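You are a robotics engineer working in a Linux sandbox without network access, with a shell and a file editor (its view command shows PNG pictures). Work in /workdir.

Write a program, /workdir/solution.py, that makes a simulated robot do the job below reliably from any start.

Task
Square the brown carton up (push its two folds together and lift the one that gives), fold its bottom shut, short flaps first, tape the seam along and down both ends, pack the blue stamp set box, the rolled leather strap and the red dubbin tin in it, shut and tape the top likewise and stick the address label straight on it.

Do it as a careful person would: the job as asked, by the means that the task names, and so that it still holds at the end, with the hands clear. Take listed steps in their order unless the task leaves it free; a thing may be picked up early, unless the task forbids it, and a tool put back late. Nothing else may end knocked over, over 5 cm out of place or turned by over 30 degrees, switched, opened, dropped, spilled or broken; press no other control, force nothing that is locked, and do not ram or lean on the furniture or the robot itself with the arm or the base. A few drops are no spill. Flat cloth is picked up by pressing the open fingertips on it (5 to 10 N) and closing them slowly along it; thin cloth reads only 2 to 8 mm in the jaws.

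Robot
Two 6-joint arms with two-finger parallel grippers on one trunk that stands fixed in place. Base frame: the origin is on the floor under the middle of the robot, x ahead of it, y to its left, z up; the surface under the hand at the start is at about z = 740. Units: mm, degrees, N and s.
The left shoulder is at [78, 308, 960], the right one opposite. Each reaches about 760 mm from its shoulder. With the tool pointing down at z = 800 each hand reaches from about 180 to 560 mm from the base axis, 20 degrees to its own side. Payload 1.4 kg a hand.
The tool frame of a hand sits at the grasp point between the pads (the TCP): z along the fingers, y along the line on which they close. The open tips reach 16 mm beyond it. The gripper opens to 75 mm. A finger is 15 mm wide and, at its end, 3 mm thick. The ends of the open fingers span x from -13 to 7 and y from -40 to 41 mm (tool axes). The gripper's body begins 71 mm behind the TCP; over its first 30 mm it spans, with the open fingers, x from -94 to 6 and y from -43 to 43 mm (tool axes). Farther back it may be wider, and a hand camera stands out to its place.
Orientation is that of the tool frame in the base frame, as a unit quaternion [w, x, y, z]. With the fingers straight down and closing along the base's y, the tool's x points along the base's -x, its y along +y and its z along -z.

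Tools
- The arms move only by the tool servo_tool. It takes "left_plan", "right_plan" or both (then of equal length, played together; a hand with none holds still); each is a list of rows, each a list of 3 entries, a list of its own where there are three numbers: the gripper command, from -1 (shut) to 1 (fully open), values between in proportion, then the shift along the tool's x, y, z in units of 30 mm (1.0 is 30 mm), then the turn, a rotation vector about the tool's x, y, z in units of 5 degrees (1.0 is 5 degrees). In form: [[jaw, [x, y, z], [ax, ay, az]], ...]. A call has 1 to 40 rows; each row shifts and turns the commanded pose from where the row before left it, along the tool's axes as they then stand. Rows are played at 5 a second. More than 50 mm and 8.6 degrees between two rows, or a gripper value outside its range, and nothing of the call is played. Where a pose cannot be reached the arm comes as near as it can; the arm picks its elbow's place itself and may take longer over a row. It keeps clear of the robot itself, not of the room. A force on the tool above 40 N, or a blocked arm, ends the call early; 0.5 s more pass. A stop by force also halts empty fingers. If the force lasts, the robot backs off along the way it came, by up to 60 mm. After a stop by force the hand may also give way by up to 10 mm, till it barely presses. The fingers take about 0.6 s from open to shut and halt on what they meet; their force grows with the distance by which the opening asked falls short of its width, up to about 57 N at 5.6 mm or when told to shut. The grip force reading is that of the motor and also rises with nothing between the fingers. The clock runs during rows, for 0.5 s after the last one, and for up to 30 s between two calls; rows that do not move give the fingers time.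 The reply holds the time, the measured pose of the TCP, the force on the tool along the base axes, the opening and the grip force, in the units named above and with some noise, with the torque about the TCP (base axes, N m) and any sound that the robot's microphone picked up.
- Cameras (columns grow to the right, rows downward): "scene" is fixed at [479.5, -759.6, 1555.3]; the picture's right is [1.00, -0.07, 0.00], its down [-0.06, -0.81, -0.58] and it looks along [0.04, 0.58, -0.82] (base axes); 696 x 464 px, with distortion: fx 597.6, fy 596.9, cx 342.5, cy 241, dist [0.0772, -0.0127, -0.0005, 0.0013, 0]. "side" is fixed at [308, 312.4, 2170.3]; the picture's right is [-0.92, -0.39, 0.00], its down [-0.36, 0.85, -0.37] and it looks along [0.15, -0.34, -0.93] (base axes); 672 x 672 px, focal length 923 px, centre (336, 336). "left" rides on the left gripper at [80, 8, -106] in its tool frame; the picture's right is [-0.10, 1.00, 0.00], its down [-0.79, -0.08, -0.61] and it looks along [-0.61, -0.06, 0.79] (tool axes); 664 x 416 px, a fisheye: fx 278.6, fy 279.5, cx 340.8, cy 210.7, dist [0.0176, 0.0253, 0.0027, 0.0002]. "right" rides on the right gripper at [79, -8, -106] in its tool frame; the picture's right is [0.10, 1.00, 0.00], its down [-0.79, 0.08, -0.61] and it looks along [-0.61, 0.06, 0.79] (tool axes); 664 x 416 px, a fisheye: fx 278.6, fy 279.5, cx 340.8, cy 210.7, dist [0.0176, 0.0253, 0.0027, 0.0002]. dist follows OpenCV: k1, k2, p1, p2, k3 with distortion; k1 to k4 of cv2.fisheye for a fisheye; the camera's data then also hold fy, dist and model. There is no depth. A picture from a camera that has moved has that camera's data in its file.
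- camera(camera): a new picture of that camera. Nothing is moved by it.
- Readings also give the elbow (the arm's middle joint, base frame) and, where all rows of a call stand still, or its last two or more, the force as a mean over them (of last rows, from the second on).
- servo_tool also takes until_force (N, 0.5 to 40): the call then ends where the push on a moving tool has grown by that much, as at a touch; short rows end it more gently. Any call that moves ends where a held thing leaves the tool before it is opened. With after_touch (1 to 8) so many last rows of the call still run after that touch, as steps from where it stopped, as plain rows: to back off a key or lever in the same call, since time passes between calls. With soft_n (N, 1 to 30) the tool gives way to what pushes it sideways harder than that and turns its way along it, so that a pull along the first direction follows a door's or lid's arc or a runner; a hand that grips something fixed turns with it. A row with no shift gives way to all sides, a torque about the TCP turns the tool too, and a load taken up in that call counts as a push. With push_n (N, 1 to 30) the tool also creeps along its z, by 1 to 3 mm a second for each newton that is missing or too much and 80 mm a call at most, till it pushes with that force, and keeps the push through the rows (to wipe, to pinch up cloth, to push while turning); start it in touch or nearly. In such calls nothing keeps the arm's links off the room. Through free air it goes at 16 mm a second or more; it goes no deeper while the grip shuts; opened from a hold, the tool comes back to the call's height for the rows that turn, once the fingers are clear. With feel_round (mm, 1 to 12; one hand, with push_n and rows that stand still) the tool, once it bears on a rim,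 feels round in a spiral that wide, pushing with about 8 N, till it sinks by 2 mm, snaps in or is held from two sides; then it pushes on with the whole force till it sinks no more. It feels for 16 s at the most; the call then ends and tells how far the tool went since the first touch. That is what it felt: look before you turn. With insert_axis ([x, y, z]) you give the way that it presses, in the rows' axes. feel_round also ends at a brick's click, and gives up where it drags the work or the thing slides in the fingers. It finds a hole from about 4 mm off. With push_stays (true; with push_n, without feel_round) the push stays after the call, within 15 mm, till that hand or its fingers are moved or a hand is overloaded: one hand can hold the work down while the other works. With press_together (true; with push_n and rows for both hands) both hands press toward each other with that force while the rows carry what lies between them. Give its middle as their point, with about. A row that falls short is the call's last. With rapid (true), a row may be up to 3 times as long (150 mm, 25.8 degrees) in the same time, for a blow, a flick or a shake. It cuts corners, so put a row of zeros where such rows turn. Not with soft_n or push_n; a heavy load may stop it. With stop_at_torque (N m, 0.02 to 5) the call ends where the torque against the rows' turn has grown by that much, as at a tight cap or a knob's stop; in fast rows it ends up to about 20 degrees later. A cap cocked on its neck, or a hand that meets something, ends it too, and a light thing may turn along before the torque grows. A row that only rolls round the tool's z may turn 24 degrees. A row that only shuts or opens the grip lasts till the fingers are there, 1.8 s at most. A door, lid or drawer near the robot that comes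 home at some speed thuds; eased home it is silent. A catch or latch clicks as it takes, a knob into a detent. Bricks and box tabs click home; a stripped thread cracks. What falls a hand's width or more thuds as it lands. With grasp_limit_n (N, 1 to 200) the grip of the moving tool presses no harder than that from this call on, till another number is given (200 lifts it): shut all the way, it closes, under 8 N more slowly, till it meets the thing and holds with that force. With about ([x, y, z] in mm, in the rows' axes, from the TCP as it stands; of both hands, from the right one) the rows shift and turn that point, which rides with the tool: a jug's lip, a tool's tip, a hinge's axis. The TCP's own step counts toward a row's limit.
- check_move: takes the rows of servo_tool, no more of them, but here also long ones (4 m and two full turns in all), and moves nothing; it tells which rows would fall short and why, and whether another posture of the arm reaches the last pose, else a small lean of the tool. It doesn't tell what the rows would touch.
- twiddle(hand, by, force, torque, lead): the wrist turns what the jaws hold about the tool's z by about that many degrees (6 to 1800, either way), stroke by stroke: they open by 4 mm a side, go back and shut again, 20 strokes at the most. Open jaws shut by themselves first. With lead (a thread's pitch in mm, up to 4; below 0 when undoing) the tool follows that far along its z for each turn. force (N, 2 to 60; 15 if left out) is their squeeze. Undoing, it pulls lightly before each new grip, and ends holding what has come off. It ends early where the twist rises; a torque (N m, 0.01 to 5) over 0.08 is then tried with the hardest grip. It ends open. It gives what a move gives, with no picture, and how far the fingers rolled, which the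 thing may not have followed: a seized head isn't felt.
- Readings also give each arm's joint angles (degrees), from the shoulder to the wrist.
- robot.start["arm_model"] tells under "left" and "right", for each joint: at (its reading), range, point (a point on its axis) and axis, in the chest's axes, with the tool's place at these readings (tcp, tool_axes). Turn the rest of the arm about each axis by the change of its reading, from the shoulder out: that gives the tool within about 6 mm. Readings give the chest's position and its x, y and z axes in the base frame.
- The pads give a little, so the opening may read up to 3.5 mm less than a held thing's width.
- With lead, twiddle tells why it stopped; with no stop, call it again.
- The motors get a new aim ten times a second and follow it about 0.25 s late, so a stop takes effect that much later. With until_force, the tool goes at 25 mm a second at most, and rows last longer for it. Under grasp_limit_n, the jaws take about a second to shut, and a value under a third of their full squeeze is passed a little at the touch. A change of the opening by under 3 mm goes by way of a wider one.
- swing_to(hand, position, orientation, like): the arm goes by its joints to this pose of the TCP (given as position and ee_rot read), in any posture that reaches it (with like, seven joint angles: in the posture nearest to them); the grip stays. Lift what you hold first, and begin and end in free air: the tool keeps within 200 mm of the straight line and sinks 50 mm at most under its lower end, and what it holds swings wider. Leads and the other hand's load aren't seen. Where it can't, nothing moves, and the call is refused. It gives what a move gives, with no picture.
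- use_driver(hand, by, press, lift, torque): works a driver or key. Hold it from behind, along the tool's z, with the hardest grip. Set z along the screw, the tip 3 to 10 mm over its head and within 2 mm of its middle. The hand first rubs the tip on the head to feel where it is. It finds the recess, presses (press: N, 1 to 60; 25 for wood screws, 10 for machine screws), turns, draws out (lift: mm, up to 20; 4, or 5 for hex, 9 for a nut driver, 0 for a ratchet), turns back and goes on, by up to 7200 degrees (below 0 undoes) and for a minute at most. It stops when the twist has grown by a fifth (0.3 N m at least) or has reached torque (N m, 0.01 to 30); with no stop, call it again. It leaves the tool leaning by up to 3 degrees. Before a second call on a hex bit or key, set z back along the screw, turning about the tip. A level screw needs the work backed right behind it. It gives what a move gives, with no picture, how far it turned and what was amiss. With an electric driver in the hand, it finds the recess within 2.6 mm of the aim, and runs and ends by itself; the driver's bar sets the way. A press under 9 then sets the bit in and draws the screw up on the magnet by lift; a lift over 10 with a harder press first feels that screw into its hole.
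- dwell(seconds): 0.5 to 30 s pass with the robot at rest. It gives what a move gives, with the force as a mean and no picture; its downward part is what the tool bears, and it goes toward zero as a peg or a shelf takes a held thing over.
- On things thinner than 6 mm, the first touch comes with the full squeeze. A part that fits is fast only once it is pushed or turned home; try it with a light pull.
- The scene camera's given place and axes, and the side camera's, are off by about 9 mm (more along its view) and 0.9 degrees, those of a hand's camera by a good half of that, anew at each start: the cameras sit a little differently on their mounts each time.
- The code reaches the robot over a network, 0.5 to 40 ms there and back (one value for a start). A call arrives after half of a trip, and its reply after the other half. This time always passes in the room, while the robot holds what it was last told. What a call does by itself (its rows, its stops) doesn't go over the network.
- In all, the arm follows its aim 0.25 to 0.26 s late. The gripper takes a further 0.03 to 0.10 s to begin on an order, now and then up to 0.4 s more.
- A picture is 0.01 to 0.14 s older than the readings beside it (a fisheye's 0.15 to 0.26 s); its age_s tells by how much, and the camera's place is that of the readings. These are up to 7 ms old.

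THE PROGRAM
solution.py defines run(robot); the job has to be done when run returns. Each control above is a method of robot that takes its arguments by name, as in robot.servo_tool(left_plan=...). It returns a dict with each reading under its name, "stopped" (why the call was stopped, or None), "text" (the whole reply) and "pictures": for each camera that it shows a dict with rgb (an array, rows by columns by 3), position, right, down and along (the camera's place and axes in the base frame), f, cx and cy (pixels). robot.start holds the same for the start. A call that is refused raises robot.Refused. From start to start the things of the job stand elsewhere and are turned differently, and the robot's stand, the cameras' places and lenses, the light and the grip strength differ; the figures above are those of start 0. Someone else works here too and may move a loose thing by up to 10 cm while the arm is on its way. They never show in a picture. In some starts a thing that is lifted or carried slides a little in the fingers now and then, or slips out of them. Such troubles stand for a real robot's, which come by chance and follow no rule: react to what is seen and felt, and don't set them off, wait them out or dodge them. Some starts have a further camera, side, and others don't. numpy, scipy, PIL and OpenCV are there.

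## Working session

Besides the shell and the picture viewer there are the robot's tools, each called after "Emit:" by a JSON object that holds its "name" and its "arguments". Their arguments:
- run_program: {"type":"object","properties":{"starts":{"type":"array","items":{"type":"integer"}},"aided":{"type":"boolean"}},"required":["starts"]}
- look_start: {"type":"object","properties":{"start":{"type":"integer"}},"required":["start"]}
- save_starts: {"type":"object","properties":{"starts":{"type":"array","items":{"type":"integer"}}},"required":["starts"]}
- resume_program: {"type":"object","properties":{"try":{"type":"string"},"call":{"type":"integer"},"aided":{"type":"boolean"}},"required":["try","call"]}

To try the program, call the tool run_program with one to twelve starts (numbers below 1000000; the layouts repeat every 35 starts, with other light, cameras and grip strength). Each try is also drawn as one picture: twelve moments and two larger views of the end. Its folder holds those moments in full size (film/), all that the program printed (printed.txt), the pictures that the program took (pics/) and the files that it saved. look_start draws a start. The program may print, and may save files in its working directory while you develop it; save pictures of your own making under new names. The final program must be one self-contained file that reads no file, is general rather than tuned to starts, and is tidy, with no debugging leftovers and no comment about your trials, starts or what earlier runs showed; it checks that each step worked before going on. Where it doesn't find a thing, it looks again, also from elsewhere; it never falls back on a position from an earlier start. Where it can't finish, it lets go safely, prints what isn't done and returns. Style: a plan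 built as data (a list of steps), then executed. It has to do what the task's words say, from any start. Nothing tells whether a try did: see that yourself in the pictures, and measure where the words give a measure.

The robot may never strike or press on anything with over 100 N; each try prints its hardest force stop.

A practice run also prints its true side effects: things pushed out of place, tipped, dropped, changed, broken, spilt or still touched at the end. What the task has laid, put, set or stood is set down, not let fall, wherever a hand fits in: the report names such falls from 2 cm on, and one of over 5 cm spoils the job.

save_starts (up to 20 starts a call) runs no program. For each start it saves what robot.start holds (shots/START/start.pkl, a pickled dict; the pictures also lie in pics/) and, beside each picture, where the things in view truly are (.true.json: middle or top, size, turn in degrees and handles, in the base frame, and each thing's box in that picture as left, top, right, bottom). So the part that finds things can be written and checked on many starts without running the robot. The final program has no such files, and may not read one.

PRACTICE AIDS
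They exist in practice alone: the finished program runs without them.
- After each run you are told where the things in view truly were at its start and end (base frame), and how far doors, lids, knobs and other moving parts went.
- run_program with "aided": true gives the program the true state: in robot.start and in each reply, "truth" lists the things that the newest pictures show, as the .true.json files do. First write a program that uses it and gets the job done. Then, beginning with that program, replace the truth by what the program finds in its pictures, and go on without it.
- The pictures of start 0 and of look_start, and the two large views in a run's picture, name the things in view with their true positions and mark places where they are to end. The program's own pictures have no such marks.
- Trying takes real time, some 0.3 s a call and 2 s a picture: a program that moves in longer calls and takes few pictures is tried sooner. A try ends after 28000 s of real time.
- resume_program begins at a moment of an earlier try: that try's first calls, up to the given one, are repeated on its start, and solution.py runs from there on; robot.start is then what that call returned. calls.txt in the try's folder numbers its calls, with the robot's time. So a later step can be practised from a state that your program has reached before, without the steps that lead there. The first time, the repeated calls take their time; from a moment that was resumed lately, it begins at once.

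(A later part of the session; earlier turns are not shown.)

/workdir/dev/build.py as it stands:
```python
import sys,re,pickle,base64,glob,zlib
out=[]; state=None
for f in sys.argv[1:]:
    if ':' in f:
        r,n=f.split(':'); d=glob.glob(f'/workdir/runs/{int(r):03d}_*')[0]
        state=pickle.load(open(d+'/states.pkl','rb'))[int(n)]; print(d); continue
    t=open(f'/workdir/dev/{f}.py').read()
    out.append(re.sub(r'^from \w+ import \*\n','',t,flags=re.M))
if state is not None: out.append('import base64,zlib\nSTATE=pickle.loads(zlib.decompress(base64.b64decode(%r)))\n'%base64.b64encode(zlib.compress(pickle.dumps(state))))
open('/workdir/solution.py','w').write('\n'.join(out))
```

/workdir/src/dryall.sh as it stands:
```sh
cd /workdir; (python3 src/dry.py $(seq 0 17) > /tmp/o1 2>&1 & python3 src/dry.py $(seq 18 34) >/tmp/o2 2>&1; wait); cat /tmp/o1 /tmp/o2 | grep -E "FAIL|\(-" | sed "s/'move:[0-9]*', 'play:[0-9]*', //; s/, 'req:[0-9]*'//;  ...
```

```bash
cd /workdir; cat src/g_job.py
```

```text
from f_job import *
# ------------------------------------------------------------------------------------------ folding and taping


def on_flap(box, side, fold, depth, along, hand, force):
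    """The pose and the push of a hand whose fingertip bears on an upper flap, or is 12 mm off it without force."""
    flap = turn(Z, 90 * side) @ shift((WIDE, LONG)[side % 2], along, HINGES[side]) @ turn(Y, -fold)
    return box @ pose(apply(flap, (3 if force else 15, 0, depth))) @ hand, (-force * (box @ flap)[:3, 0], origin(inv(hand)))


def press(job, touches, **options):
    job.rig.move({arm: T for arm, (T, _) in touches.items()}, {arm: push for arm, (_, push) in touches.items()}, **options)


def fold_shut(job, place):
    """Folds the short flaps, then the long ones, and leaves the left hand holding them down.

    The left jaws straddle the far flap: one finger keeps the left flap down while both bend the far flap over it.
    """
    rig, left, right = job.rig, job.left, job.right
    put_carton(job, job.shapes['carton'], place)
    box = slant = None

    def fork(fold, force, across=21, opening=75):
        return on_flap(box, LEFT, fold, 47, -across, aim(-90, 71) @ shift(-5, opening / 2 + 2, -15), force)

    def tip(fold, force, yaw, pitch):
        return on_flap(box, RIGHT, fold, 54, 30, aim(yaw + 0.17 * fold, pitch + 0.11 * fold, 6) @ BY_TIP, force)

    def shorts(fold, force):
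        return {left: fork(fold, force), right: tip(fold, force, *slant)}

    def near(fold, force):
        return on_flap(box, NEAR, fold, 64, -28, aim(18, 62 - 0.3 * fold, 38) @ BY_TIP, force)

    def astride(fold, force):
        return on_flap(box, FAR, fold, 50, 76, aim(-90, 74 - 0.2 * fold) @ shift(-3, -39, -15), force)

    def folded(*folds):
        job.note('carton', np.r_[job.places['carton'][:3], 0, folds])

    def come():
        nonlocal box, slant
        box, slants = job.frame('carton'), vec(*every((28, 22, 16, 10), (48, 54, 60, 66)))
        ways = np.stack([tip(fold, force, *slants.T)[0] for fold, force in ((-18, 0), (0, 0), (30, 1), (60, 1), (94, 1))], 1)
        context = dict(ignore=['carton'], also=rig.room['carton'][4:7:2], opening=0, other=NOTHING)
        slant = slants[rig.choose(right, ways, norm(slants - slants[0]) / 3, **context)]
        for (arm, (T, _)), opening in zip(shorts(-18, 0).items(), (75, 0)):
            rig.travel(arm, T, opening)
    job.approach('carton', rig.arms, come)
    press(job, shorts(0, 0), settle=1)
    for fold, force in ((0, 0.2), (18, 4.5), (37, 5.5), (56, 5.5), (75, 5.5), (94, 4.5)):
        press(job, shorts(fold, force), step=6, settle=fold > 0)
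    require(max(left.above, right.above) < 8, 'the short flaps are not down')
    press(job, {left: fork(94, 3.5, WIDE - 7, 10)}, openings={left: 10}, rows=9)
    hinge = box @ shift(WIDE, 0, HINGES[FAR])
    rig.move({left: hinge @ turn(Y, -np.linspace(12, 48, 4)) @ inv(hinge) @ left.goal})
    folded(42, 90, 0, 90)
    rig.move({right: shift(z=22) @ right.goal}, {right: NO_FORCE})
    rig.travel(right, pose(-20 * box[:3, 0]) @ near(0, 0)[0])
    for fold, force in ((0, 0.2), (18, 4.5), (37, 6), (56, 6.5), (74, 7), (90, 12)):
        press(job, {right: near(fold, force), left: (left.goal, (-force * cos(fold) * box[:3, 0] - 3.5 * Z, left.push[1]))}, step=6)
    require(right.above < 9, 'the near flap is not down')
    rig.move({left: shift(z=16) @ left.goal}, {left: NO_FORCE}, openings={left: 36})
    rig.move({left: left.goal @ shift(z=-110)}, step=20)
    folded(20, 90, 90, 90)
    job.search('carton', [study(v) for v in rig.look(left, right)], job.places['carton'], (28, 22, 14, 0, 25, 0, 0, 0), least=0.28)
    box, rest = job.frame('carton'), job.places['carton'][4 + FAR]
    rig.travel(left, astride(rest, 0)[0] @ shift(z=-70), 75)
    for fold, force in ((rest, 0), (rest + 18, 5), (62, 8), (77, 8), (90, 12)):
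        press(job, {left: astride(fold, force)}, step=7)
    rig.move({right: shift(z=30) @ right.goal}, {right: NO_FORCE, left: -13 * Z})
    folded(90, 90, 90, 90)
    require(left.above < 9, 'the long flaps are not down')


# The roller's way: place along the seam, height over the top, the gun's lean, and its push along and up.
TAPE_START = [(-165, -55, -15, 0, 0), (-146, -55, -15, 0, 0)]
TAPE_FIRST_END = [(-136, -55, -15, 6, 0), (-136, -36, -15, 6, 0), (-136, -12, -15, 6, 0), (-137, 3, -14, 1.5, 0)]
TAPE_FIRST_HALF = [(-110, 12, -4, 0.5, -5), (-90, 12, 0, 0.5, -8), (-50, 12, 4, 0.5, -8), (-10, 12, 8, 0.5, -8)]
TAPE_SECOND_HALF = [(50, 12, 22, 0, -9), (112, 12, 37, 0, -9), (126, 11, 41, 0, -10), (135, 6, 44, 0, -3)]
TAPE_CORNER = [(136, -14, 48, -6, 0), (136, -36, 48, -6, 0)]
TAPE_LAST_END = [(136, -55, 48, -6, 0)]
TAPE_CUT = [(138, -55, 30, -4, 0), (142, -55, 15, -3, 0), (175, -45, 10, 0, 0), (180, 50, 10, 0, 0)]


def roller(job, grasp, along, height, lean, forward, upward):
    """The right hand's pose and push at a stop on the roller's way. Pressing with the gun leant over, the wrist gives sideways."""
    box = job.frame('carton')
    gun = box @ shift(-upward * lean / 50, along, TOP + height) @ turn(X, -lean) @ turn(Y, -90) @ turn(Z, 180) @ pose(-ROLLER)
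    return gun @ grasp, (box[:3, :3] @ (0, forward, upward), apply(inv(grasp), ROLLER))


def seam_in_reach(job, slack):
    way = [roller(job, TAPING_GRASPS[0], *stop)[0] for stop in TAPE_START + TAPE_FIRST_HALF + TAPE_LAST_END + TAPE_CUT]
    return job.right.chain.slack(job.right.joints(np.array(way))).min() > slack


def hold_flaps(job):
    """Presses the creased long flaps down again, with a finger of the left hand on each."""
    rig, left = job.rig, job.left
    job.note('carton', np.r_[job.places['carton'][:4], 52, 88, 52, 88])
    job.find_carton()
    if not seam_in_reach(job, 10):
        shove_carton(job, 50)
        job.find_carton()
    hold = job.frame('carton') @ shift(0, 76, TOP + 1) @ aim(-90, 56) @ BY_TIP
    rig.travel(left, shift(z=75) @ hold, 75, settle=1)
    rig.move({left: shift(z=40) @ hold})
    rig.move({left: hold}, {left: -13 * Z}, step=5)
    job.note('carton', np.r_[job.places['carton'][:4], [90] * 4])
    require(left.above < 9, 'the long flaps are not down')


def tape_seam(job):
    rig, left, right = job.rig, job.left, job.right

    def roll(way, **options):
        """Tells what is heard on the way: tape rips off the roll, and snaps where a strip ends."""
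        rig.heard = ''
        for stop in way:
            press(job, {right: roller(job, job.grasp[right], *stop)}, step=6, **options)
            require(right.astray @ seam > -28, 'the tape gun is caught')
        return rig.heard

    def climb_edge():
        """The roller must be over the top before it is pressed down."""
        for height in (19, 25, 31):
            roll([(-136, height, -10, 0, 0)], settle=2)
            roll([(-112, height, -5, 0, 0)], settle=1)
            if norm(right.astray) < 7:
                return
        raise Failed('the roller is caught on the edge')

    def round_corner():
        """The roller must pass outside the ledge where the end wall meets the flaps."""
        for along in (143, 153, 163):
            heard = roll([(along, 2, 46, 0, 0)]) + roll([(along, -14, 48, 0, 0)], settle=2)
            if right.above < 5:
                return heard + roll(TAPE_CORNER)
        raise Failed('the roller is caught on the edge')
    bring_gun(job, GUN_STAND)
    if not left.push[0].any():
        hold_flaps(job)
    job.watch(right, origin(job.frame('carton')), 330, 45)
    job.find('carton', [right])
    require(seam_in_reach(job, 5), 'the carton has slid out of reach')
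    seam = job.frame('carton')[:3, 1]
    take_gun(job, TAPING_GRASPS)
    rig.travel(right, roller(job, job.grasp[right], *TAPE_START[0])[0], step=30)
    check_gun(job)
    press(job, {right: roller(job, job.grasp[right], *TAPE_START[1])}, settle=3)
    roll(TAPE_FIRST_END[:1])
    job.places['carton'][:2] += np.clip(right.astray @ seam, 0, 16) * seam[:2]  # where the end wall is felt
    roll(TAPE_FIRST_END[1:])
    climb_edge()
    heard = roll(TAPE_FIRST_HALF)
    require('rip' in heard, 'the tape has not taken')
    holds = job.frame('carton') @ shift(66, 78, TOP + 3) @ aim(np.arange(-112, -91, 5), 61, -42) @ BY_TIP
    hold = holds[np.argmax(np.minimum(left.chain.slack(left.joints(shift(z=30) @ holds)), 5))]
    rig.move({left: [shift(z=30) @ left.goal, shift(z=30) @ hold]}, {left: NO_FORCE}, openings={left: 0})
    rig.move({left: hold}, {left: -14 * Z}, step=6)
    heard += roll(TAPE_SECOND_HALF) + round_corner()
    require('snap' in roll(TAPE_LAST_END + TAPE_CUT), 'the tape is not cut')
    rig.move({left: shift(z=40) @ hold}, {left: NO_FORCE})
    lay_gun(job, GUN_STAND)
    require(heard.count('rip') > 8 and 'snap' not in heard, 'the tape is not in one piece')
    require(not bare_spots(job).any(), 'the tape does not cover the seam and both ends')


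def bare_spots(job):
    """For spots along the seam and down both ends: whether they are seen without glare, and no more orange than the card beside them."""
    box, spots = job.frame('carton'), vec(0, [-LONG - 2, -105, -35, 35, 105, LONG + 2], TOP - np.array([30, 0, 0, 0, 0, 30]))
    for arm, side in zip(job.rig.arms, (1, -1)):
        job.watch(arm, apply(box, (0, side * LONG, TOP - 20)), 270, 45, side * box[:3, 1])
    views = [study(v) for v in job.rig.look(*job.rig.arms)]
    job.find('carton', job.rig.arms, views)
    box, seen, taped = job.frame('carton'), False, False
    points = np.stack([apply(box, spots + across * X) for across in (-55, -10, 10, 55)])
    for view in views:
        facing = (unit(apply(inv(box), origin(view.T)) - spots) * [-Y, Z, Z, Z, Z, Y]).sum(-1) > 0.25
        plain = facing & (np.multiply(*view.sample(view.open * (view.rgb[..., 0] < 235), points)) > 0.9).all(0)
        tint = view.sample(view.tint, points)[0]
        seen, taped = seen | plain, taped | plain & (tint[1:3].mean(0) > 1.18 * tint[::3].mean(0))
    return seen & ~taped


# ----------------------------------------------------------------------------------------------------- packing

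# For each of the goods: the hand's pitches, and its berth across and along the carton.
BERTHS = {'stamp set box': ((0, -8, 8), 36, (0, -14, 14)), 'leather strap': ((16, 22), -34, (-44, -40, -36, -32)),
          'dubbin tin': ((-12, -18), -34, (44, 40, 36, 32))}
CARTON_FLOOR = TABLE + 8


def footing(job, places):
    """The frames at the feet of things that stand at these places, on the tray or on the table."""
    x, y, yaw = np.moveaxis(places, -1, 0)
    on_tray = (np.abs(apply(inv(job.frame('tray')), vec(x, y, 0))) < 85).all(-1)
    return spot(x, y, TABLE + 4 * on_tray, yaw)


def grasps_on(shape, pitches):
    return shift(z=shape.bounds[1][2] - 9) @ aim(*every(np.arange(90, 450, shape.turns), pitches))


def body_of(name):
    """Balls that cover one of the goods."""
    if name == 'stamp set box':
        return vec(*every((-10, 10), (-40, 0, 40), 18, 18))
    return np.array([(0, 0, 19, 30.0)])


def down_to(poses):
    return shift(z=np.array([85, 40, 0])) @ poses[..., None, :, :]


def pick(job, arm, name, pitches):
    rig = job.rig

    def come():
        paths = down_to(footing(job, job.places[name]) @ grasps_on(job.shapes[name], pitches))
        ignore = [name, 'tray', 'table']
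        opening = 70 if rig.rate(arm, paths, opening=70, ignore=ignore).max() > 2 else 60
        path = paths[rig.choose(arm, paths, np.arange(len(paths)) % len(pitches) * 4, opening=opening, ignore=ignore)]
        rig.travel(arm, path[0], opening)
        return path
    path = job.approach(name, [arm], come)
    rig.move({arm: path[1]}, step=20, settle=1)
    rig.move({arm: path[2]}, settle=1)
    rig.jaws({arm: 0}, force=20)
    require(abs(arm.width - 2 * job.shapes[name].bounds[1][0]) < 8, f'the {name} is not in the hand')
    job.hold(arm, name, inv(footing(job, job.places[name])) @ path[2], body_of(name))
    rig.move({arm: path[0]}, step=15)


def set_down(job, arm, path, aside=0 * Z):
    """Brings what a hand holds down a path, lets go of it there and goes back up. It steps aside if it lands on something."""
    rig = job.rig
    rig.travel(arm, path[0], step=30, settle=1)
    try:
        rig.move({arm: path[1:-1]}, step=15, settle=1)
        for steps in range(4):
            rig.feel_down(arm, pose(steps * aside) @ path[-1], 7.5)
            if arm.goal[2, 3] < path[-1, 2, 3] + 10 or steps == 3:
                break
            rig.move({arm: pose(np.array([8 * Z, 8 * Z + aside])) @ arm.goal}, settle=1)
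        require(arm.width > 20, f'the {job.holding[arm]} has slipped out')
        job.let_go(arm)
        rig.jaws({arm: arm.width + 11})
    finally:
        rig.move({arm: path[(path[:, 2, 3] > arm.here[2, 3] + 10)[1:].sum()::-1]}, step=18)


def ease_of_fetching(job, name, feet):
    paths = down_to(feet[:, None] @ grasps_on(job.shapes[name], BERTHS[name][0]))[:, :, ::2]
    return job.rig.rate(job.right, paths, opening=70, ignore=[name, 'tray', 'table'], other=NOTHING).max(-1)


def free_places(job, name):
    """Where a thing could stand, on the tray or on the table beside it, and how easily the right hand takes it from there."""
    rig, tray = job.rig, job.frame('tray')
    x, y, yaw = every(np.arange(-76, 30, 12), np.arange(-300, 50, 10), np.arange(0, job.shapes[name].turns, 15))
    feet = footing(job, np.c_[apply(tray, vec(x, y, 0))[:, :2], yaw + yaw_of(tray)])
    balls = carry(feet, body_of(name))
    on_tray = (np.abs(apply(inv(tray), balls[..., :3])[..., :2]) + balls[..., 3:] < (82, 77)).all((1, 2))
    beside = (off_blocks(balls * [1, 1, 0, 1] + [0, 0, TABLE + 6, 0], rig.room['tray']) > 6) & (balls[..., 0] > tray[0, 3] - 92)
    others = [b for thing, group in rig.room.items() if thing not in (name, 'tray', 'table') for b in group]
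    feet = feet[(on_tray | beside.all(1)) & (off_blocks(balls, others).min(1) > 8) & (np.abs(origin(feet)[:, 1]) < 110)]
    return feet, ease_of_fetching(job, name, feet)


def hand_over(job, name):
    """The left hand stands a thing where the right one can take it."""
    rig, left = job.rig, job.left
    feet, ease = free_places(job, name)
    require((ease > 2).any(), f'there is no place to hand the {name} over')
    feet, ease = feet[ease > 2], ease[ease > 2]
    job.rest(job.right)
    context = dict(opening=64, ignore=[name, 'tray', 'table'])
    onward = {pitch: rig.rate(left, down_to(feet[::len(feet) // 40 + 1, None] @ grasps_on(job.shapes[name], pitch)), **context).max()
              for pitch in (0, 15, -15, 30)}
    pick(job, left, name, [pitch for pitch in onward if onward[pitch] > max(onward.values()) - 8])
    turns = turn(Z, np.arange(0, 360, max(job.shapes[name].turns, 30)))
    paths = down_to(feet[:, None] @ turns @ job.grasp[left]).reshape(-1, 3, 4, 4)
    path = paths[rig.choose(left, paths, -np.repeat(ease, len(turns)), **context)]
    set_down(job, left, path)


def is_packed(job, name):
    """Looks down into the carton for the thing's colour."""
    box = job.frame('carton')
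    job.watch(job.right, apply(box, (0, 0, -15)), 320, 4)
    view = study(job.rig.look(job.right, fixed=False)[0])
    points = apply(box, patch(np.arange(-80, 81, 5), np.arange(-115, 116, 5), -15))
    shows = np.multiply(*view.sample(view.colours[SHAPES[name].marks[0][0]], points[None]))[0] > 0
    return (shows & ~job.behind_carton(points, origin(view.T))).sum() > 20


def pack(job, name):
    if name in job.rig.room or not is_packed(job, name):
        job.find_again(name)
        if ease_of_fetching(job, name, footing(job, job.places[name][None]))[0] < 4:
            hand_over(job, name)
        stow(job, name)
        del job.rig.room[name]
        require(is_packed(job, name), f'the {name} is not in the carton')


def stow(job, name):
    rig, right = job.rig, job.right
    pitches, across, alongs = BERTHS[name]
    job.rest(job.left)
    pick(job, right, name, pitches)
    rise, share = np.array([(195, 0.92), (145, 0.85), (95, 0.7), (45, 0.5), (0, 0)]).T
    twists = (-6, 0) if name == 'stamp set box' else (0, 7, 14)
    twist, along, drift, tilt = (a[:, None] for a in every(twists, alongs, (-5, 0, 5, 10), (12, 19, 26, 5)))
    upright = pose(R=job.grasp[right][:3, :3])
    upright = turn(Z, -heading(upright[:3, 1])) @ upright
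    floor = spot(*job.places['carton'][:2], CARTON_FLOOR + job.grasp[right][2, 3] + 1, job.places['carton'][2])
    tilt = 0.28 * across * (1 - share) + tilt * share ** 2
    paths = floor @ shift(across + (drift - across) * share, along, rise) @ turn(Y, -tilt) @ turn(Z, twist) @ upright
    context = dict(opening=60, graze=6, ignore=['table', 'carton'], also=rig.room['carton'][:8])
    set_down(job, right, paths[rig.choose(right, paths, np.abs(along[:, 0] - alongs[0]) * 1.5, **context)], 9 * floor[:3, :3] @ unit(vec(across, 2 * alongs[0], 0)))


# --------------------------------------------------------------------------------------------------- the label

LABEL_FIELD = spot(43, 0, TOP, -90)  # on the far flap, along the seam
FREE_LENGTH = 95  # of the label beyond the fingertips


def laying_paths(job, pinches):
    """Ways of the left hand that lay the label down on the top, far end first, for each pinch."""
    rise = np.array([55, 42, 32, 22, 12, 4])
    arc = job.frame('carton') @ LABEL_FIELD @ shift(57 - FREE_LENGTH * cos(rise), 0, FREE_LENGTH * sin(rise))
    return arc @ aim(0, np.array([[62], [68], [56]])) @ pinches[..., None, None, :, :]


def dabbing_ways(job):
    """The right fingertip in the middle of the label and then all over it, for each slant of the hand."""
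    points = job.frame('carton') @ LABEL_FIELD @ pose(np.r_[[(25, 0, 0)], patch((40, 0, -40), (-23, 0, 23), 0)])
    return points @ (aim(*every(np.arange(60, 200, 15), (25, 40), (-60, -30, 0, 30, 60))) @ BY_TIP)[:, None]


def peel_label(job):
    """Pinches the end that overhangs the feeder, and lifts it over the rest so that the label peels."""
    rig, left = job.rig, job.left
    skew, pitch, roll = (a[:, None] for a in every((0, 15, -15, 30, -30), (60, 70, 50), (90, -90)))
    pinches = turn(Z, roll) @ turn(Y, skew) @ BY_TIP
    onward = rig.rate(left, laying_paths(job, pinches[:, 0]), opening=0, touching=20, other=NOTHING).max(-1)
    back, peeled, steeper = np.array([(55, 0, 0), (27, 0, 0), (0, 0, 0), (0, 25, 8), (0, 60, 10), (0, 135, 5)]).T
    job.approach('label', [left], lambda: job.watch(left, origin(job.frame('label')) + 815 * Z, 200, 25))
    paths = job.frame('label') @ shift(-39 - back + 0.4 * peeled, 0, 815 + 0.8 * peeled) @ aim(0, pitch - steeper) @ pinches
    best = rig.choose(left, paths, np.arange(len(paths)) - 3 * np.minimum(onward, 12), opening=40, ignore=['label'])
    rig.travel(left, paths[best, 0], 40)
    for T in paths[best, 1:3]:
        rig.move({left: T}, settle=2)
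    rig.jaws({left: 0})
    rig.move({left: paths[best, 3:]}, step=5)
    view = study(rig.look(left, fixed=False)[0])
    feeder = apply(job.frame('label'), patch((0, 25, 50), (-25, 0, 25), 815))
    require(np.multiply(*view.sample(view.colours['white'], feeder[None])).mean() < 0.1, 'the label is still on the feeder')
    job.grasp[left] = pinches[best, 0]
    left.held = carry(inv(job.grasp[left]), vec(*every(5, (-22, 22), (20, 50, 80), 18)))


def lay_label(job):
    """Lays the label on the top, and pins it while the left hand lets go."""
    rig, left, right = job.rig, job.left, job.right

    def come():
        paths = laying_paths(job, job.grasp[left])
        path = paths[rig.choose(left, paths, np.arange(3) * 5, opening=0, touching=20, other=NOTHING)]
        job.watch(right, apply(job.frame('carton'), -80 * Y), 330, 45, -job.frame('carton')[:3, 1])
        rig.travel(left, path[0], step=30, settle=2)
        return path
    if left.held.size:
        rig.move({left: job.approach('carton', [right], come)[1:]}, step=5)
        left.held = NOTHING
        pins = dabbing_ways(job)[:, :1]
        pin = pins[rig.choose(right, pins, opening=0, touching=4), 0]
        rig.travel(right, shift(z=35) @ pin, 0)
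        rig.move({right: pin}, {right: -6 * Z}, step=8)
        rig.move({left: shift(z=5) @ left.goal}, openings={left: 10}, rows=3)
        rig.move({left: left.goal @ shift(z=-60)}, step=6)
        rig.move({right: shift(z=30) @ pin}, {right: NO_FORCE})


def press_label(job):
    rig, right = job.rig, job.right
    job.rest(job.left)
    ways = dabbing_ways(job)[:, 1:]
    dabs = ways[rig.choose(right, ways, norm(right.joints(ways[:, 0]) - right.q) / 10, opening=0, touching=4)]
    rig.travel(right, shift(z=20) @ dabs[0], 0)
    for T in dabs:
        rig.move({right: shift(z=14) @ np.array([right.goal, T])}, {right: NO_FORCE}, rows=2)
        rig.move({right: T}, {right: -9 * Z}, step=5)
    rig.move({right: shift(z=50) @ right.goal}, {right: NO_FORCE})


def check_label(job):
    field = job.frame('carton') @ LABEL_FIELD
    job.watch(job.right, origin(field), 280, 30)
    views = [study(v) for v in job.rig.look(job.right)]
    job.find('carton', [job.right], views)
    field = job.frame('carton') @ LABEL_FIELD
    sureness, place = job.match(STUCK_LABEL, views, np.r_[origin(field)[:2], yaw_of(field)], np.array([40, 40, 25]), 400)
    require(sureness > 0.42, 'the label is not on the top')
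    require(abs(place[2] - yaw_of(field)) < 8, 'the label is crooked')
```

```bash
cd /workdir; grep -n "GUN_BOUNDS" -B3 -A32 src/e_see.py | head -90; cat src/x_gun.py
```

```text
163-    return Shape(rims, marks, (-height / 2, -radius, 0), (height / 2, radius, 2 * radius), level=level)
164-
165-
166:GUN_BOUNDS = (-154, -28, -18), (-20, -5, 18), (-10, -38, -29), (85, 60, 29), (85, -62, -29), (154, 0, 29)
167-
168-
169-def lying_gun(side):
170-    edges = [ring(37.5, 23.5 * side, 37, 11), ring(54, 24 * side, 37, 11), rim(65, 10.5, 14 * side, -88, -16.5)]
171-    marks = [('red', 30, circle(27, 26 * side, 37, 11)), ('red', 40, patch(np.linspace(-140, -35, 6), (-22, -11), 10 * side)),
172-             ('red', -20, circle(46, 26 * side, 37, 11))]
173:    return Shape(edges, marks, *GUN_BOUNDS, level=769, tilt=turn(X, 90 - 90 * side))
174-
175-
176-def standing_gun(side, slope, level):
177-    tilt = turn(Y, -slope) @ turn(X, 90 * side)
178-    rims = np.concatenate([ring(54, z, 37, 11) for z in (24, -24)])
179-    handle = [strokes((-150, 9 * side - 16.5, z), (-30, 9 * side - 16.5, z)) for z in (15, -15)]
180-    marks = [('red', 60, vec(*every(np.linspace(-145, -35, 6), 10 * side - 16.5, (-8, 8)))),
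181-             ('red', -20, vec(*every((17, 37, 57), 11 + 52 * side, (-12, 12))))]
182:    return Shape([rims[apply(tilt, rims.mean(1) - (37, 11, 0))[:, 2] > -20], *handle], marks, *GUN_BOUNDS, level=level, tilt=tilt)
183-
184-
185-TRAY = TABLE + 4
186-SHAPES = {
187-    'flat carton': Shape([rim(137, 206, 751, 0, -84)] + [strokes((52 * k, y, 753), (137 * k, y, 753)) for k in (1, -1) for y in (-44, -50)],
188-                         [('card', 60, patch((-110, -20, 20, 110), np.linspace(-265, 95, 6), 751))], (-137, -290, TABLE), (137, 122, 754)),
189-    'tape gun': lying_gun(1),
190-    'stamp set box': brick('blue', 25, 36, TRAY),
191-    'dubbin tin': drum('red', 25, 40, TRAY),
192-    'leather strap': drum('leather', 25.5, 32, TRAY),
193-    'tray': Shape([rim(89, 84, 753)], [('tan', -40, patch((-75, 0, 75), (-70, 0, 70), 748)), ('dark', 20, rim(80, 75, 748)[:, 2])],
194-                  (-90, -85, TABLE), (90, 85, 753)),
195-    'label': Shape([rim(57, 38, 815)], [('white', 40, patch((-20, 15, 50), (-30, 0, 30), 815)),
196-                                        ('dark', 40, np.r_[patch((-15, 20, 50), (-48, 48), 815), patch(68, (-25, 25), 815)])],
197-                   (-38, -62, TABLE), (86, 62, 817), (-60, -40, 811), (-36, 40, 817)),
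198-}
199-STUCK_LABEL = Shape([rim(57, 38, 0)], [('white', 40, patch((-50, -15, 15, 50), (-33, 33), 0))], level=TABLE + 107)
200-# Other ways in which a thing may come to lie.
201-GUISES = {'tape gun': [standing_gun(-1, 21, 791), standing_gun(1, 7, 786), lying_gun(-1)],
202-          'stamp set box': [brick('blue', 25, 36, TABLE), brick('blue', 18, 50, TABLE + 1)],
203-          'dubbin tin': [drum('red', 25, 40, TABLE), wheel('red', 25, 40, TABLE + 1)],
204-          'leather strap': [drum('leather', 25.5, 32, TABLE), wheel('leather', 25.5, 32, TABLE + 1)]}
205-
206-
207-LONG, WIDE, FLAP = 122.0, 87.0, 86.0  # half the carton's length and width between the walls' middles, a flap's depth
208-FAR, LEFT, NEAR, RIGHT = range(4)
209-HINGES = np.array([51.0, 47, 51, 47])  # from the walls' middle to the far, left, near and right flaps' hinges
210-TOP = 53.0
211-
212-
213-class Carton(Shape):
214-    """The opened carton, placed by (x, y, yaw, shear, and how far its far, left, near and right upper flaps are folded).
def stage(job,tilts):
    rig,arm=job.rig,job.right
    corners = np.concatenate([vec(*every(*zip(*GUN_BOUNDS[k:k + 2]))) for k in (0, 2, 4)])
    x, y, yaw = every((460,500), (-580,-540), np.arange(40, 161, 20))
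    rests = np.concatenate([spot(x, y, TABLE - apply(t, corners)[:, 2].min(), yaw) @ t for t in tilts]); rests=rests[(off_blocks(carry(rests,GUN_BALLS),rig.room['carton'])>20).all(1)]
    paths, context = ways_to_gun(job.frame('tape gun'), handle_grasps()); grasps=handle_grasps()[rig.rate(arm,paths,**context)>2][:20]
    down=(rests[:,None]@grasps)[:,:,None]; ease=rig.rate(arm, np.concatenate([down, shift(z=45) @ down, down @ shift(z=-70)], 2), opening=50, ignore=['tape gun'])
    best=np.argmax(np.where(ease > 0, np.minimum(ease, 10) - 2 * np.arange(len(grasps)), -np.inf).max(1)); print('stage',ease.max(),I(origin(rests[best])),yaw_of(rests[best]))
    take_gun(job,grasps[ease[best]>0]); lay_gun(job,rests[best]); del rig.room['tape gun']; job.rest(arm)
def exp(job):
    rig=job.rig; lay=lay_gun
    def lay2(j,T):
        lay(j,T); t=peek(j).get('red tape gun',{}); print('laid',rig.robot.n,I(origin(T)),I(T[2,:3]*100),'grasp',I(change(np.eye(4),j.grasp[j.right])),t.get('centre'),t.get('yaw'),t.get('tilt'))
    globals()['lay_gun']=lay2
    job.rest(job.left)
    for tilts in ([turn(X,l)@GUISES['tape gun'][0].tilt for l in (-13,13)],[turn(X,l)@GUISES['tape gun'][0].tilt for l in (-13,13)],turn(X,[155,205])):
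        stage(job,tilts)
        if len(DONE)!=1: bring_gun(job,GUN_STAND); print('at stand',rig.robot.n)
        else: job.find_again('tape gun')
        DONE.append(1)
DONE=[]
```

```bash
cd /workdir; sleep 200; cat /tmp/dryall.txt; cat src/z_dev.py
```

```text
0 FAIL 5 AttributeError("Fake object has no attribute truth") [exp:2032, stage:2024, peek:1987]
1 FAIL 2 AttributeError("Fake object has no attribute truth") [bring_gun:1390, peek:1987]
2 FAIL 2 AttributeError("Fake object has no attribute truth") [bring_gun:1390, peek:1987]
3 FAIL 2 AttributeError("Fake object has no attribute truth") [bring_gun:1390, peek:1987]
4 FAIL 2 AttributeError("Fake object has no attribute truth") [bring_gun:1390, peek:1987]
5 FAIL 2 AttributeError("Fake object has no attribute truth") [bring_gun:1390, peek:1987]
6 FAIL 2 AttributeError("Fake object has no attribute truth") [bring_gun:1390, peek:1987]
7 FAIL 2 AttributeError("Fake object has no attribute truth") [bring_gun:1390, peek:1987]
8 FAIL 2 AttributeError("Fake object has no attribute truth") [bring_gun:1390, peek:1987]
9 FAIL 2 AttributeError("Fake object has no attribute truth") [bring_gun:1390, peek:1987]
10 FAIL 2 AttributeError("Fake object has no attribute truth") [bring_gun:1390, peek:1987]
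11 FAIL 2 AttributeError("Fake object has no attribute truth") [bring_gun:1390, peek:1987]
12 FAIL 2 AttributeError("Fake object has no attribute truth") [bring_gun:1390, peek:1987]
13 FAIL 2 AttributeError("Fake object has no attribute truth") [bring_gun:1390, peek:1987]
14 FAIL 2 AttributeError("Fake object has no attribute truth") [bring_gun:1390, peek:1987]
15 FAIL 2 AttributeError("Fake object has no attribute truth") [bring_gun:1390, peek:1987]
16 FAIL 2 AttributeError("Fake object has no attribute truth") [bring_gun:1390, peek:1987]
17 FAIL 2 AttributeError("Fake object has no attribute truth") [bring_gun:1390, peek:1987]
18 FAIL 5 AttributeError("Fake object has no attribute truth") [exp:2032, stage:2024, peek:1987]
19 FAIL 2 AttributeError("Fake object has no attribute truth") [bring_gun:1390, peek:1987]
0
from h_plan import *
import pickle, sys, types, base64, zlib, contextlib, traceback, time
np.set_printoptions(precision=1, suppress=True, linewidth=200)
def I(v): return ','.join(str(int(round(float(x)))) for x in v)
class Tap:
    def __init__(s, robot, n):
        s.r, s.start, s.Refused, s.n, s.truth, s.t = robot, robot.start, robot.Refused, n, {}, 0
    def __getattr__(s, name):
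        def call(**k):
            r = getattr(s.r, name)(**k); s.n += 1; s.t = r.get('time', s.t)
            if name == 'camera': s.truth.update({t['name']: t for t in r.get('truth', [])})
            else: s.last = r
            if set(str(r.get('heard') or '').replace(',', ' ').split()) - {'rip'}: print('   ', s.n, 'heard', r['heard'])
            if r.get('stopped'): print('   ', s.n, 'STOP', r['stopped'])
            for key in r:
                if 'out of reach' in key:
                    print('   ', s.n, key[:10], r[key])
            return r
        return call
LOG, FITS, STATES, VERBOSE, JOB = [], [], {}, 1, []
def tell(tap):
    out = []
    for k, t in sorted(tap.truth.items()):
        if 'now' in t:
            if abs(t['now']) > 2 and abs(t['now']-90) > 1.5 and k[13:] not in ('back wall', 'right wall'): out.append(''.join(w[:2 if w == 'back' else 1] for w in k.split()[2:]) + '=%d' % t['now'])
        elif k == 'brown carton': out.append(f"{I(t['centre'])} y{t['yaw']:.0f} t{t['tilt']}")
    return ' '.join(out)
def pack_view(v):
    d = {k: getattr(v, k) for k in ('name', 'given', 'T', 'focal', 'centre', 'fisheye', 'dist', 'posture', 'arms', 'n')}
    d['png'] = cv2.imencode('.png', v.rgb)[1]; return d
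def instrument():
    look, search, play, evidence = Rig.look, Job.search, Rig.play, Shape.evidence
    def look2(s, *a, **k):
        s.robot.truth = {}; V = look(s, *a, **k)
        for i, v in enumerate(V): v.n = s.robot.n - len(V) + 1 + i; LOG.append({**pack_view(v), 'truth': dict(s.robot.truth)})
        return V
    def evidence2(s, x, views):
        e = evidence(s, x, views); FITS.append((s, x, [v.n for v in views], e))
        return e
    def search2(s, name, *a, **k):
        n0 = len(FITS); ok = search(s, name, *a, **k)
        if len(FITS) == n0: print('  see', name, 'hidden'); return ok
        f = max(FITS[n0:], key=lambda f: min(1.5 * f[3][0], f[3][1]) if f[0].marks else f[3][0])
        if VERBOSE or not ok or f[3][0] < .45: print('  see', s.rig.robot.n, name, I(f[1]), 'ev', *[I(np.array(f[3][:1 + bool(f[0].marks)]) * 100) for f in FITS[n0:]], '' if ok else 'NO', *(['|', tell(s.rig.robot)] if name == 'carton' else [])); return ok
    def play2(s, paths, *a, **k):
        try: play(s, paths, *a, **k)
        finally:
            if TRACE[0] <= s.step <= TRACE[1] and hasattr(s.robot, 'r') and 'last' in s.robot.__dict__:
                who = [f for f in traceback.extract_stack()[:-1] if f.name not in ('move', 'jaws', '<lambda>')][-1]
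                if who.name not in ('settle', 'travel', 'survey') or who.name == 'settle' and len(s.right.held) == len(GUN_BALLS):
                    n = s.robot.n
                    if FILM:
                        fixed, s.fixed = s.fixed, {c: x for c, x in s.fixed.items() if c in FILM}; s.look(*[a for a in s.arms if a.name in FILM]); s.fixed = fixed
                    print('   ', n, who.name[:9], *[f"{a.name[0]} e{I(change(a.goal, a.here)) if len(a.held) != len(GUN_BALLS) or 'carton' not in JOB[0].places else 'R' + I(a.astray @ JOB[0].frame('carton')[:3, :3])} F{I(s.robot.last[a.name + '_ft_force'])} w{a.width:.0f}/{s.robot.last[a.name + '_gripper_force']:.0f}" for a in paths], *(['|', tell(s.robot)] if FILM else []))
    seat = seat_of_gun
    def seat2(v, T):
        g = seat(v, T); print('  held', v.n, change(np.eye(4), inv(TAPING_GRASPS[0]) @ g)); return g
    globals()['seat_of_gun'] = seat2
    Rig.look, Job.search, Rig.play, Shape.evidence = look2, search2, play2, evidence2
def peek(job):
    rig=job.rig; fixed, rig.fixed = rig.fixed, {'scene': rig.fixed['scene']}; rig.look(); rig.fixed = fixed; return rig.robot.truth
class Held(Shape): pass
def register():
    m = sys.modules['sol'] = types.ModuleType('sol'); m.__dict__.update(globals())
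    for c in list(globals().values()):
        if isinstance(c, type) and c.__module__ == Failed.__module__ and c is not Failed: c.__module__ = 'sol'
def run(robot):
    register(); instrument()
    with open('out.txt', 'w', buffering=1) as f, contextlib.redirect_stdout(f):
        if STATE:
            first, n, job = pickle.loads(zlib.decompress(base64.b64decode(STATE))); job.rig.robot = Tap(robot, n); job.shapes.update(SHAPES)
            for k, v in dict(guises={}, holding={}, homes={'tape gun': job.gun_home[0]} if getattr(job, 'gun_home', 0) else {}).items(): job.__dict__.setdefault(k, v)
            job.guises.update({n: [s, *GUISES.get(n, ())] for n, s in SHAPES.items()})
            if 'carton' in job.shapes:
                c = job.shapes['carton']; job.guises['carton'] = [s for s in (OPENED, BOTTOM_UP, ON_ITS_SIDE, UPRIGHT) if (s.lying, s.shut) == (c.lying, c.shut)]; job.shapes['carton'] = job.guises['carton'][0]
        else: first, job = 0, Job(Tap(robot, 0))
        tap = job.rig.robot; JOB.append(job)
        try:
            for k, (name, step, *args) in list(enumerate(PLAN + TIDYING))[first:LAST + 1]:
                job.rig.step = k
                if RETRY: require(carry_out(job, name, step, *args), 'gave up')
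                else: step(job, *args)
                job.rig.wait(0.5); job.rig.robot = None; STATES[k + 1] = tap.n, pickle.dumps((k + 1, tap.n, job)); job.rig.robot = tap
                print(f'DONE {k} {name} call {tap.n} t={tap.t:.0f}')
        except Exception as e:
            print('FAIL', tap.n, repr(e), [f'{f.name}:{f.lineno}' for f in traceback.extract_tb(e.__traceback__)[1:]])
            job.rig.look(*job.rig.arms)
    pickle.dump((LOG, FITS), open('log.pkl', 'wb')); pickle.dump(STATES, open('states.pkl', 'wb'))
```

```bash
cd /workdir; python3 src/build.py retry=1 trace=1-19; sh src/dryall.sh 20
```

```text
23 ok 738 s cpu 19 1:room(-1, l, 1191)
28 ok 660 s cpu 19 11:room(-7, l, 1444)
35
```

Emit:
{"name": "run_program", "arguments": {"starts": [3,21,28,8], "aided": true}}

```text
start 3: the program ran to its end; ended at 969 s after 702 calls; force stops 0; side effects: none; picture: runs/077_start3/film.png
truly, at the start (base frame, mm): brown carton middle [524.0, -115.0, 742.0], turned -85.0 degrees; blue stamp set box middle [529.0, 175.0, 762.0], turned -90.0 degrees; brown carton inside top [479.0, -118.0, 828.0], turned -85.0 degrees; rolled leather strap middle [441.0, 218.0, 760.0], turned -90.0 degrees; red dubbin tin middle [441.0, 132.0, 764.0], turned -90.0 degrees; address label middle [645.0, 162.0, 815.0], turned -94.0 degrees; brown carton left bottom flap middle [431.0, -87.0, 749.0], turned to 0.0 degrees (shut 90.0, open 0.0); brown carton front bottom flap middle [430.0, -122.0, 742.0], turned to 0.0 degrees (shut 90.0, open 0.0); brown carton back bottom flap middle [444.0, -291.0, 752.0], turned to 0.0 degrees (shut 90.0, open 0.0); brown carton left wall middle [521.0, -80.0, 749.0], turned to 2.0 degrees (shut 90.0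, open 0.0); brown carton back wall middle [537.0, -284.0, 752.0], turned to 178.0 degrees (shut 90.0, open 0.0); brown carton left top flap middle [611.0, -73.0, 749.0], turned to 0.0 degrees (shut 90.0, open 0.0); brown carton front top flap middle [617.0, -107.0, 742.0], turned to 0.0 degrees (shut 90.0, open 0.0); brown carton back top flap middle [631.0, -277.0, 752.0], turned to 0.0 degrees (shut 90.0, open 0.0); prize tray middle [483.0, 175.0, 746.0], turned -90.0 degrees
truly, at the end (base frame, mm): brown carton middle [526.0, -174.0, 792.0], turned -64.0 degrees; address label middle [487.0, -193.0, 845.0], turned -155.0 degrees; brown carton back top flap middle [409.0, -233.0, 843.0], turned to 89.9 degrees (shut 90.0, open 0.0); brown carton back wall middle [370.0, -251.0, 792.0], turned to 90.6 degrees (shut 90.0, open 0.0); brown carton right top flap middle [482.0, -284.0, 839.0], turned to 90.0 degrees (shut 90.0, open 0.0); brown carton right wall middle [501.0, -322.0, 792.0], turned to 89.4 degrees (shut 90.0, open 0.0); brown carton front top flap middle [487.0, -193.0, 843.0], turned to 90.3 degrees (shut 90.0, open 0.0); brown carton left top flap middle [414.0, -142.0, 839.0], turned to 90.0 degrees (shut 90.0, open 0.0); red tape gun middle [564.0, -532.0, 769.0], turned -22.0 degrees; prize tray middle [483.0, 175.0, 746.0], turned -90.0 degrees; brown carton left bottom flap middle [414.0, -142.0, 745.0], turned to 89.7 degrees (shut 90.0, open 0.0); brown carton left wall middle [395.0, -103.0, 792.0], turned to 89.4 degrees (shut 90.0, open 0.0)
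truly, parts that move: brown carton left bottom flap turns from 90 (shut) to 0 (open) degrees: 0 at the start, 0 to 92.9 on the way, 89.7 at the end; brown carton front bottom flap turns from 90 (shut) to 0 (open) degrees: 0 at the start, 0 to 90.3 on the way, 90 at the end; brown carton back bottom flap turns from 90 (shut) to 0 (open) degrees: 0 at the start, 0 to 90.3 on the way, 90 at the end; brown carton left wall turns from 90 (shut) to 0 (open) degrees: 2 at the start, 2 to 135 on the way, 89.4 at the end; brown carton back wall turns from 90 (shut) to 0 (open) degrees: 178 at the start, 45 to 178 on the way, 90.6 at the end; brown carton left top flap turns from 90 (shut) to 0 (open) degrees: 0 at the start, -0.3 to 93.6 on the way, 90 at the end; brown carton front top flap turns from 90 (shut) to 0 (open) degrees: 0 at the start, -8.3 to 90.3 on the way, 90.3 at the end; brown carton back top flap turns from 90 (shut) to 0 (open) degrees: 0 at the start, -3 to 90.3 on the way, 89.9 at the end

start 21: the program ran to its end; ended at 564 s after 400 calls; force stops 0; side effects: blue stamp set box was let fall 3 cm into its place; picture: runs/077_start21/film.png
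truly, at the start (base frame, mm): brown carton middle [530.0, -219.0, 742.0], turned -101.0 degrees; blue stamp set box middle [521.0, 53.0, 762.0], turned -93.0 degrees; brown carton inside top [486.0, -210.0, 828.0], turned -101.0 degrees; rolled leather strap middle [436.0, 101.0, 760.0], turned -93.0 degrees; red dubbin tin middle [431.0, 15.0, 764.0], turned -93.0 degrees; address label middle [665.0, 54.0, 815.0], turned -65.0 degrees; brown carton front bottom flap middle [438.0, -201.0, 742.0], turned to 0.0 degrees (shut 90.0, open 0.0); brown carton left bottom flap middle [448.0, -167.0, 749.0], turned to 0.0 degrees (shut 90.0, open 0.0); brown carton back bottom flap middle [406.0, -368.0, 752.0], turned to 0.0 degrees (shut 90.0, open 0.0); brown carton right bottom flap middle [403.0, -403.0, 745.0], turned to -0.0 degrees (shut 90.0, open 0.0); brown carton left wall middle [537.0, -184.0, 749.0], turned to 2.0 degrees (shut 90.0, open 0.0); brown carton back wall middle [498.0, -386.0, 752.0], turned to 178.0 degrees (shut 90.0, open 0.0); brown carton right wall middle [491.0, -420.0, 745.0], turned to 2.0 degrees (shut 90.0, open 0.0); brown carton left top flap middle [625.0, -201.0, 749.0], turned to 0.0 degrees (shut 90.0, open 0.0); brown carton front top flap middle [622.0, -236.0, 742.0], turned to 0.0 degrees (shut 90.0, open 0.0); brown carton back top flap middle [590.0, -403.0, 752.0], turned to 0.0 degrees (shut 90.0, open 0.0)
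truly, at the end (base frame, mm): brown carton middle [545.0, -244.0, 792.0], turned -65.0 degrees; blue stamp set box middle [435.0, -99.0, 758.0], turned 25.0 degrees; brown carton inside top [467.0, -281.0, 748.0], turned -65.0 degrees; rolled leather strap middle [436.0, 101.0, 760.0], turned -93.0 degrees; red dubbin tin middle [431.0, 15.0, 764.0], turned -93.0 degrees; address label middle [665.0, 54.0, 815.0], turned -65.0 degrees; brown carton back top flap middle [391.0, -324.0, 886.0], turned to 0.0 degrees (shut 90.0, open 0.0); brown carton back wall middle [391.0, -324.0, 792.0], turned to 92.3 degrees (shut 90.0, open 0.0); brown carton right top flap middle [519.0, -393.0, 882.0], turned to 1.4 degrees (shut 90.0, open 0.0); red tape gun middle [405.0, -570.0, 769.0], turned 40.0 degrees; brown carton right wall middle [520.0, -394.0, 792.0], turned to 87.7 degrees (shut 90.0, open 0.0); brown carton back bottom flap middle [430.0, -305.0, 742.0], turned to 90.0 degrees (shut 90.0, open 0.0); brown carton left top flap middle [417.0, -175.0, 882.0], turned to 1.5 degrees (shut 90.0, open 0.0); brown carton right bottom flap middle [500.0, -356.0, 745.0], turned to 89.7 degrees (shut 90.0, open 0.0); brown carton front top flap middle [544.0, -244.0, 886.0], turned to 1.1 degrees (shut 90.0, open 0.0); brown carton left wall middle [416.0, -174.0, 792.0], turned to 87.7 degrees (shut 90.0, open 0.0)
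truly, parts that move: brown carton front bottom flap turns from 90 (shut) to 0 (open) degrees: 0 at the start, 0 to 90.3 on the way, 90 at the end; brown carton left bottom flap turns from 90 (shut) to 0 (open) degrees: 0 at the start, 0 to 92.3 on the way, 89.7 at the end; brown carton back bottom flap turns from 90 (shut) to 0 (open) degrees: 0 at the start, 0 to 90.3 on the way, 90 at the end; brown carton right bottom flap turns from 90 (shut) to 0 (open) degrees: -0 at the start, -0 to 101.6 on the way, 89.7 at the end; brown carton left wall turns from 90 (shut) to 0 (open) degrees: 2 at the start, 2 to 135 on the way, 87.7 at the end; brown carton back wall turns from 90 (shut) to 0 (open) degrees: 178 at the start, 45 to 178 on the way, 92.3 at the end; brown carton right wall turns from 90 (shut) to 0 (open) degrees: 2 at the start, 2 to 135 on the way, 87.7 at the end; brown carton left top flap turns from 90 (shut) to 0 (open) degrees: 0 at the start, 0 to 9 on the way, 1.5 at the end

start 28: the program ran to its end; ended at 1309 s after 944 calls; force stops 0; side effects: none; picture: runs/077_start28/film.png
truly, at the start (base frame, mm): brown carton middle [420.0, -227.0, 742.0], turned -79.0 degrees; blue stamp set box middle [415.0, 21.0, 762.0], turned -85.0 degrees; brown carton inside top [376.0, -236.0, 828.0], turned -79.0 degrees; rolled leather strap middle [324.0, 56.0, 760.0], turned -85.0 degrees; red dubbin tin middle [332.0, -30.0, 764.0], turned -85.0 degrees; address label middle [560.0, 1.0, 815.0], turned -106.0 degrees; brown carton left bottom flap middle [325.0, -210.0, 749.0], turned to 0.0 degrees (shut 90.0, open 0.0); brown carton front bottom flap middle [328.0, -245.0, 742.0], turned to 0.0 degrees (shut 90.0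, open 0.0); brown carton left wall middle [413.0, -193.0, 749.0], turned to 2.0 degrees (shut 90.0, open 0.0); brown carton left top flap middle [501.0, -175.0, 749.0], turned to 0.0 degrees (shut 90.0, open 0.0); brown carton back bottom flap middle [360.0, -412.0, 752.0], turned to 0.0 degrees (shut 90.0, open 0.0); prize tray middle [369.0, 17.0, 746.0], turned -85.0 degrees; brown carton front top flap middle [512.0, -209.0, 742.0], turned to 0.0 degrees (shut 90.0, open 0.0); brown carton back wall middle [452.0, -394.0, 752.0], turned to 178.0 degrees (shut 90.0, open 0.0); brown carton right bottom flap middle [371.0, -446.0, 745.0], turned to -0.0 degrees (shut 90.0, open 0.0); brown carton right wall middle [459.0, -429.0, 745.0], turned to 2.0 degrees (shut 90.0, open 0.0)
truly, at the end (base frame, mm): brown carton middle [557.0, -217.0, 792.0], turned -50.0 degrees; address label middle [560.0, 1.0, 815.0], turned -106.0 degrees; brown carton back wall middle [423.0, -329.0, 792.0], turned to 90.4 degrees (shut 90.0, open 0.0); brown carton back top flap middle [457.0, -301.0, 843.0], turned to 90.0 degrees (shut 90.0, open 0.0); red tape gun middle [407.0, -561.0, 769.0], turned 36.0 degrees; brown carton right top flap middle [540.0, -334.0, 839.0], turned to 90.0 degrees (shut 90.0, open 0.0); brown carton left top flap middle [440.0, -212.0, 839.0], turned to 90.0 degrees (shut 90.0, open 0.0); brown carton front top flap middle [523.0, -245.0, 843.0], turned to 90.3 degrees (shut 90.0, open 0.0); brown carton right wall middle [567.0, -367.0, 792.0], turned to 89.6 degrees (shut 90.0, open 0.0); brown carton left wall middle [412.0, -179.0, 792.0], turned to 89.6 degrees (shut 90.0, open 0.0)
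truly, parts that move: brown carton left bottom flap turns from 90 (shut) to 0 (open) degrees: 0 at the start, -0.2 to 95.6 on the way, 89.7 at the end; brown carton front bottom flap turns from 90 (shut) to 0 (open) degrees: 0 at the start, 0 to 90.3 on the way, 90 at the end; brown carton left wall turns from 90 (shut) to 0 (open) degrees: 2 at the start, 2 to 135 on the way, 89.6 at the end; brown carton left top flap turns from 90 (shut) to 0 (open) degrees: 0 at the start, -1.6 to 94.3 on the way, 90 at the end; brown carton back bottom flap turns from 90 (shut) to 0 (open) degrees: 0 at the start, 0 to 90.3 on the way, 90 at the end; brown carton front top flap turns from 90 (shut) to 0 (open) degrees: 0 at the start, -4.5 to 90.3 on the way, 90.3 at the end; brown carton back wall turns from 90 (shut) to 0 (open) degrees: 178 at the start, 45 to 178 on the way, 90.4 at the end; brown carton right bottom flap turns from 90 (shut) to 0 (open) degrees: -0 at the start, -0 to 104 on the way, 89.7 at the end

start 8: the program ran to its end; ended at 962 s after 691 calls; force stops 0; side effects: none; picture: runs/077_start8/film.png
truly, at the start (base frame, mm): brown carton middle [476.0, -83.0, 742.0], turned -89.0 degrees; blue stamp set box middle [472.0, 154.0, 762.0], turned -91.0 degrees; brown carton inside top [431.0, -83.0, 828.0], turned -89.0 degrees; rolled leather strap middle [385.0, 198.0, 760.0], turned -91.0 degrees; red dubbin tin middle [383.0, 112.0, 764.0], turned -91.0 degrees; address label middle [626.0, 178.0, 815.0], turned -92.0 degrees; brown carton front bottom flap middle [382.0, -85.0, 742.0], turned to 0.0 degrees (shut 90.0, open 0.0); prize tray middle [426.0, 154.0, 746.0], turned -91.0 degrees; brown carton left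 bottom flap middle [385.0, -49.0, 749.0], turned to 0.0 degrees (shut 90.0, open 0.0); brown carton back bottom flap middle [386.0, -254.0, 752.0], turned to 0.0 degrees (shut 90.0, open 0.0); brown carton right bottom flap middle [390.0, -289.0, 745.0], turned to -0.0 degrees (shut 90.0, open 0.0); brown carton left wall middle [475.0, -47.0, 749.0], turned to 2.0 degrees (shut 90.0, open 0.0); brown carton back wall middle [479.0, -252.0, 752.0], turned to 178.0 degrees (shut 90.0, open 0.0); brown carton right wall middle [480.0, -288.0, 745.0], turned to 2.0 degrees (shut 90.0, open 0.0); brown carton left top flap middle [565.0, -46.0, 749.0], turned to 0.0 degrees (shut 90.0, open 0.0); brown carton front top flap middle [570.0, -81.0, 742.0], turned to 0.0 degrees (shut 90.0, open 0.0)
truly, at the end (base frame, mm): brown carton middle [535.0, -180.0, 792.0], turned -59.0 degrees; address label middle [496.0, -204.0, 846.0], turned -149.0 degrees; brown carton back wall middle [388.0, -272.0, 792.0], turned to 90.5 degrees (shut 90.0, open 0.0); brown carton back top flap middle [425.0, -250.0, 843.0], turned to 90.0 degrees (shut 90.0, open 0.0); brown carton right top flap middle [502.0, -293.0, 839.0], turned to 90.0 degrees (shut 90.0, open 0.0); brown carton right wall middle [525.0, -330.0, 792.0], turned to 89.5 degrees (shut 90.0, open 0.0); brown carton left top flap middle [421.0, -159.0, 839.0], turned to 90.0 degrees (shut 90.0, open 0.0); brown carton front top flap middle [498.0, -203.0, 843.0], turned to 90.3 degrees (shut 90.0, open 0.0); red tape gun middle [558.0, -462.0, 769.0], turned -4.0 degrees; prize tray middle [426.0, 155.0, 746.0], turned -91.0 degrees; brown carton left wall middle [398.0, -122.0, 792.0], turned to 89.5 degrees (shut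 90.0, open 0.0); brown carton left bottom flap middle [421.0, -159.0, 745.0], turned to 89.7 degrees (shut 90.0, open 0.0)
truly, parts that move: brown carton front bottom flap turns from 90 (shut) to 0 (open) degrees: 0 at the start, 0 to 90.3 on the way, 90 at the end; brown carton left bottom flap turns from 90 (shut) to 0 (open) degrees: 0 at the start, 0 to 91.2 on the way, 89.7 at the end; brown carton back bottom flap turns from 90 (shut) to 0 (open) degrees: 0 at the start, 0 to 90.3 on the way, 90 at the end; brown carton right bottom flap turns from 90 (shut) to 0 (open) degrees: -0 at the start, -0 to 106.2 on the way, 89.7 at the end; brown carton left wall turns from 90 (shut) to 0 (open) degrees: 2 at the start, 2 to 135 on the way, 89.5 at the end; brown carton back wall turns from 90 (shut) to 0 (open) degrees: 178 at the start, 45 to 178 on the way, 90.5 at the end; brown carton right wall turns from 90 (shut) to 0 (open) degrees: 2 at the start, 2 to 135 on the way, 89.5 at the end; brown carton left top flap turns from 90 (shut) to 0 (open) degrees: 0 at the start, 0 to 93.5 on the way, 90 at the end
```

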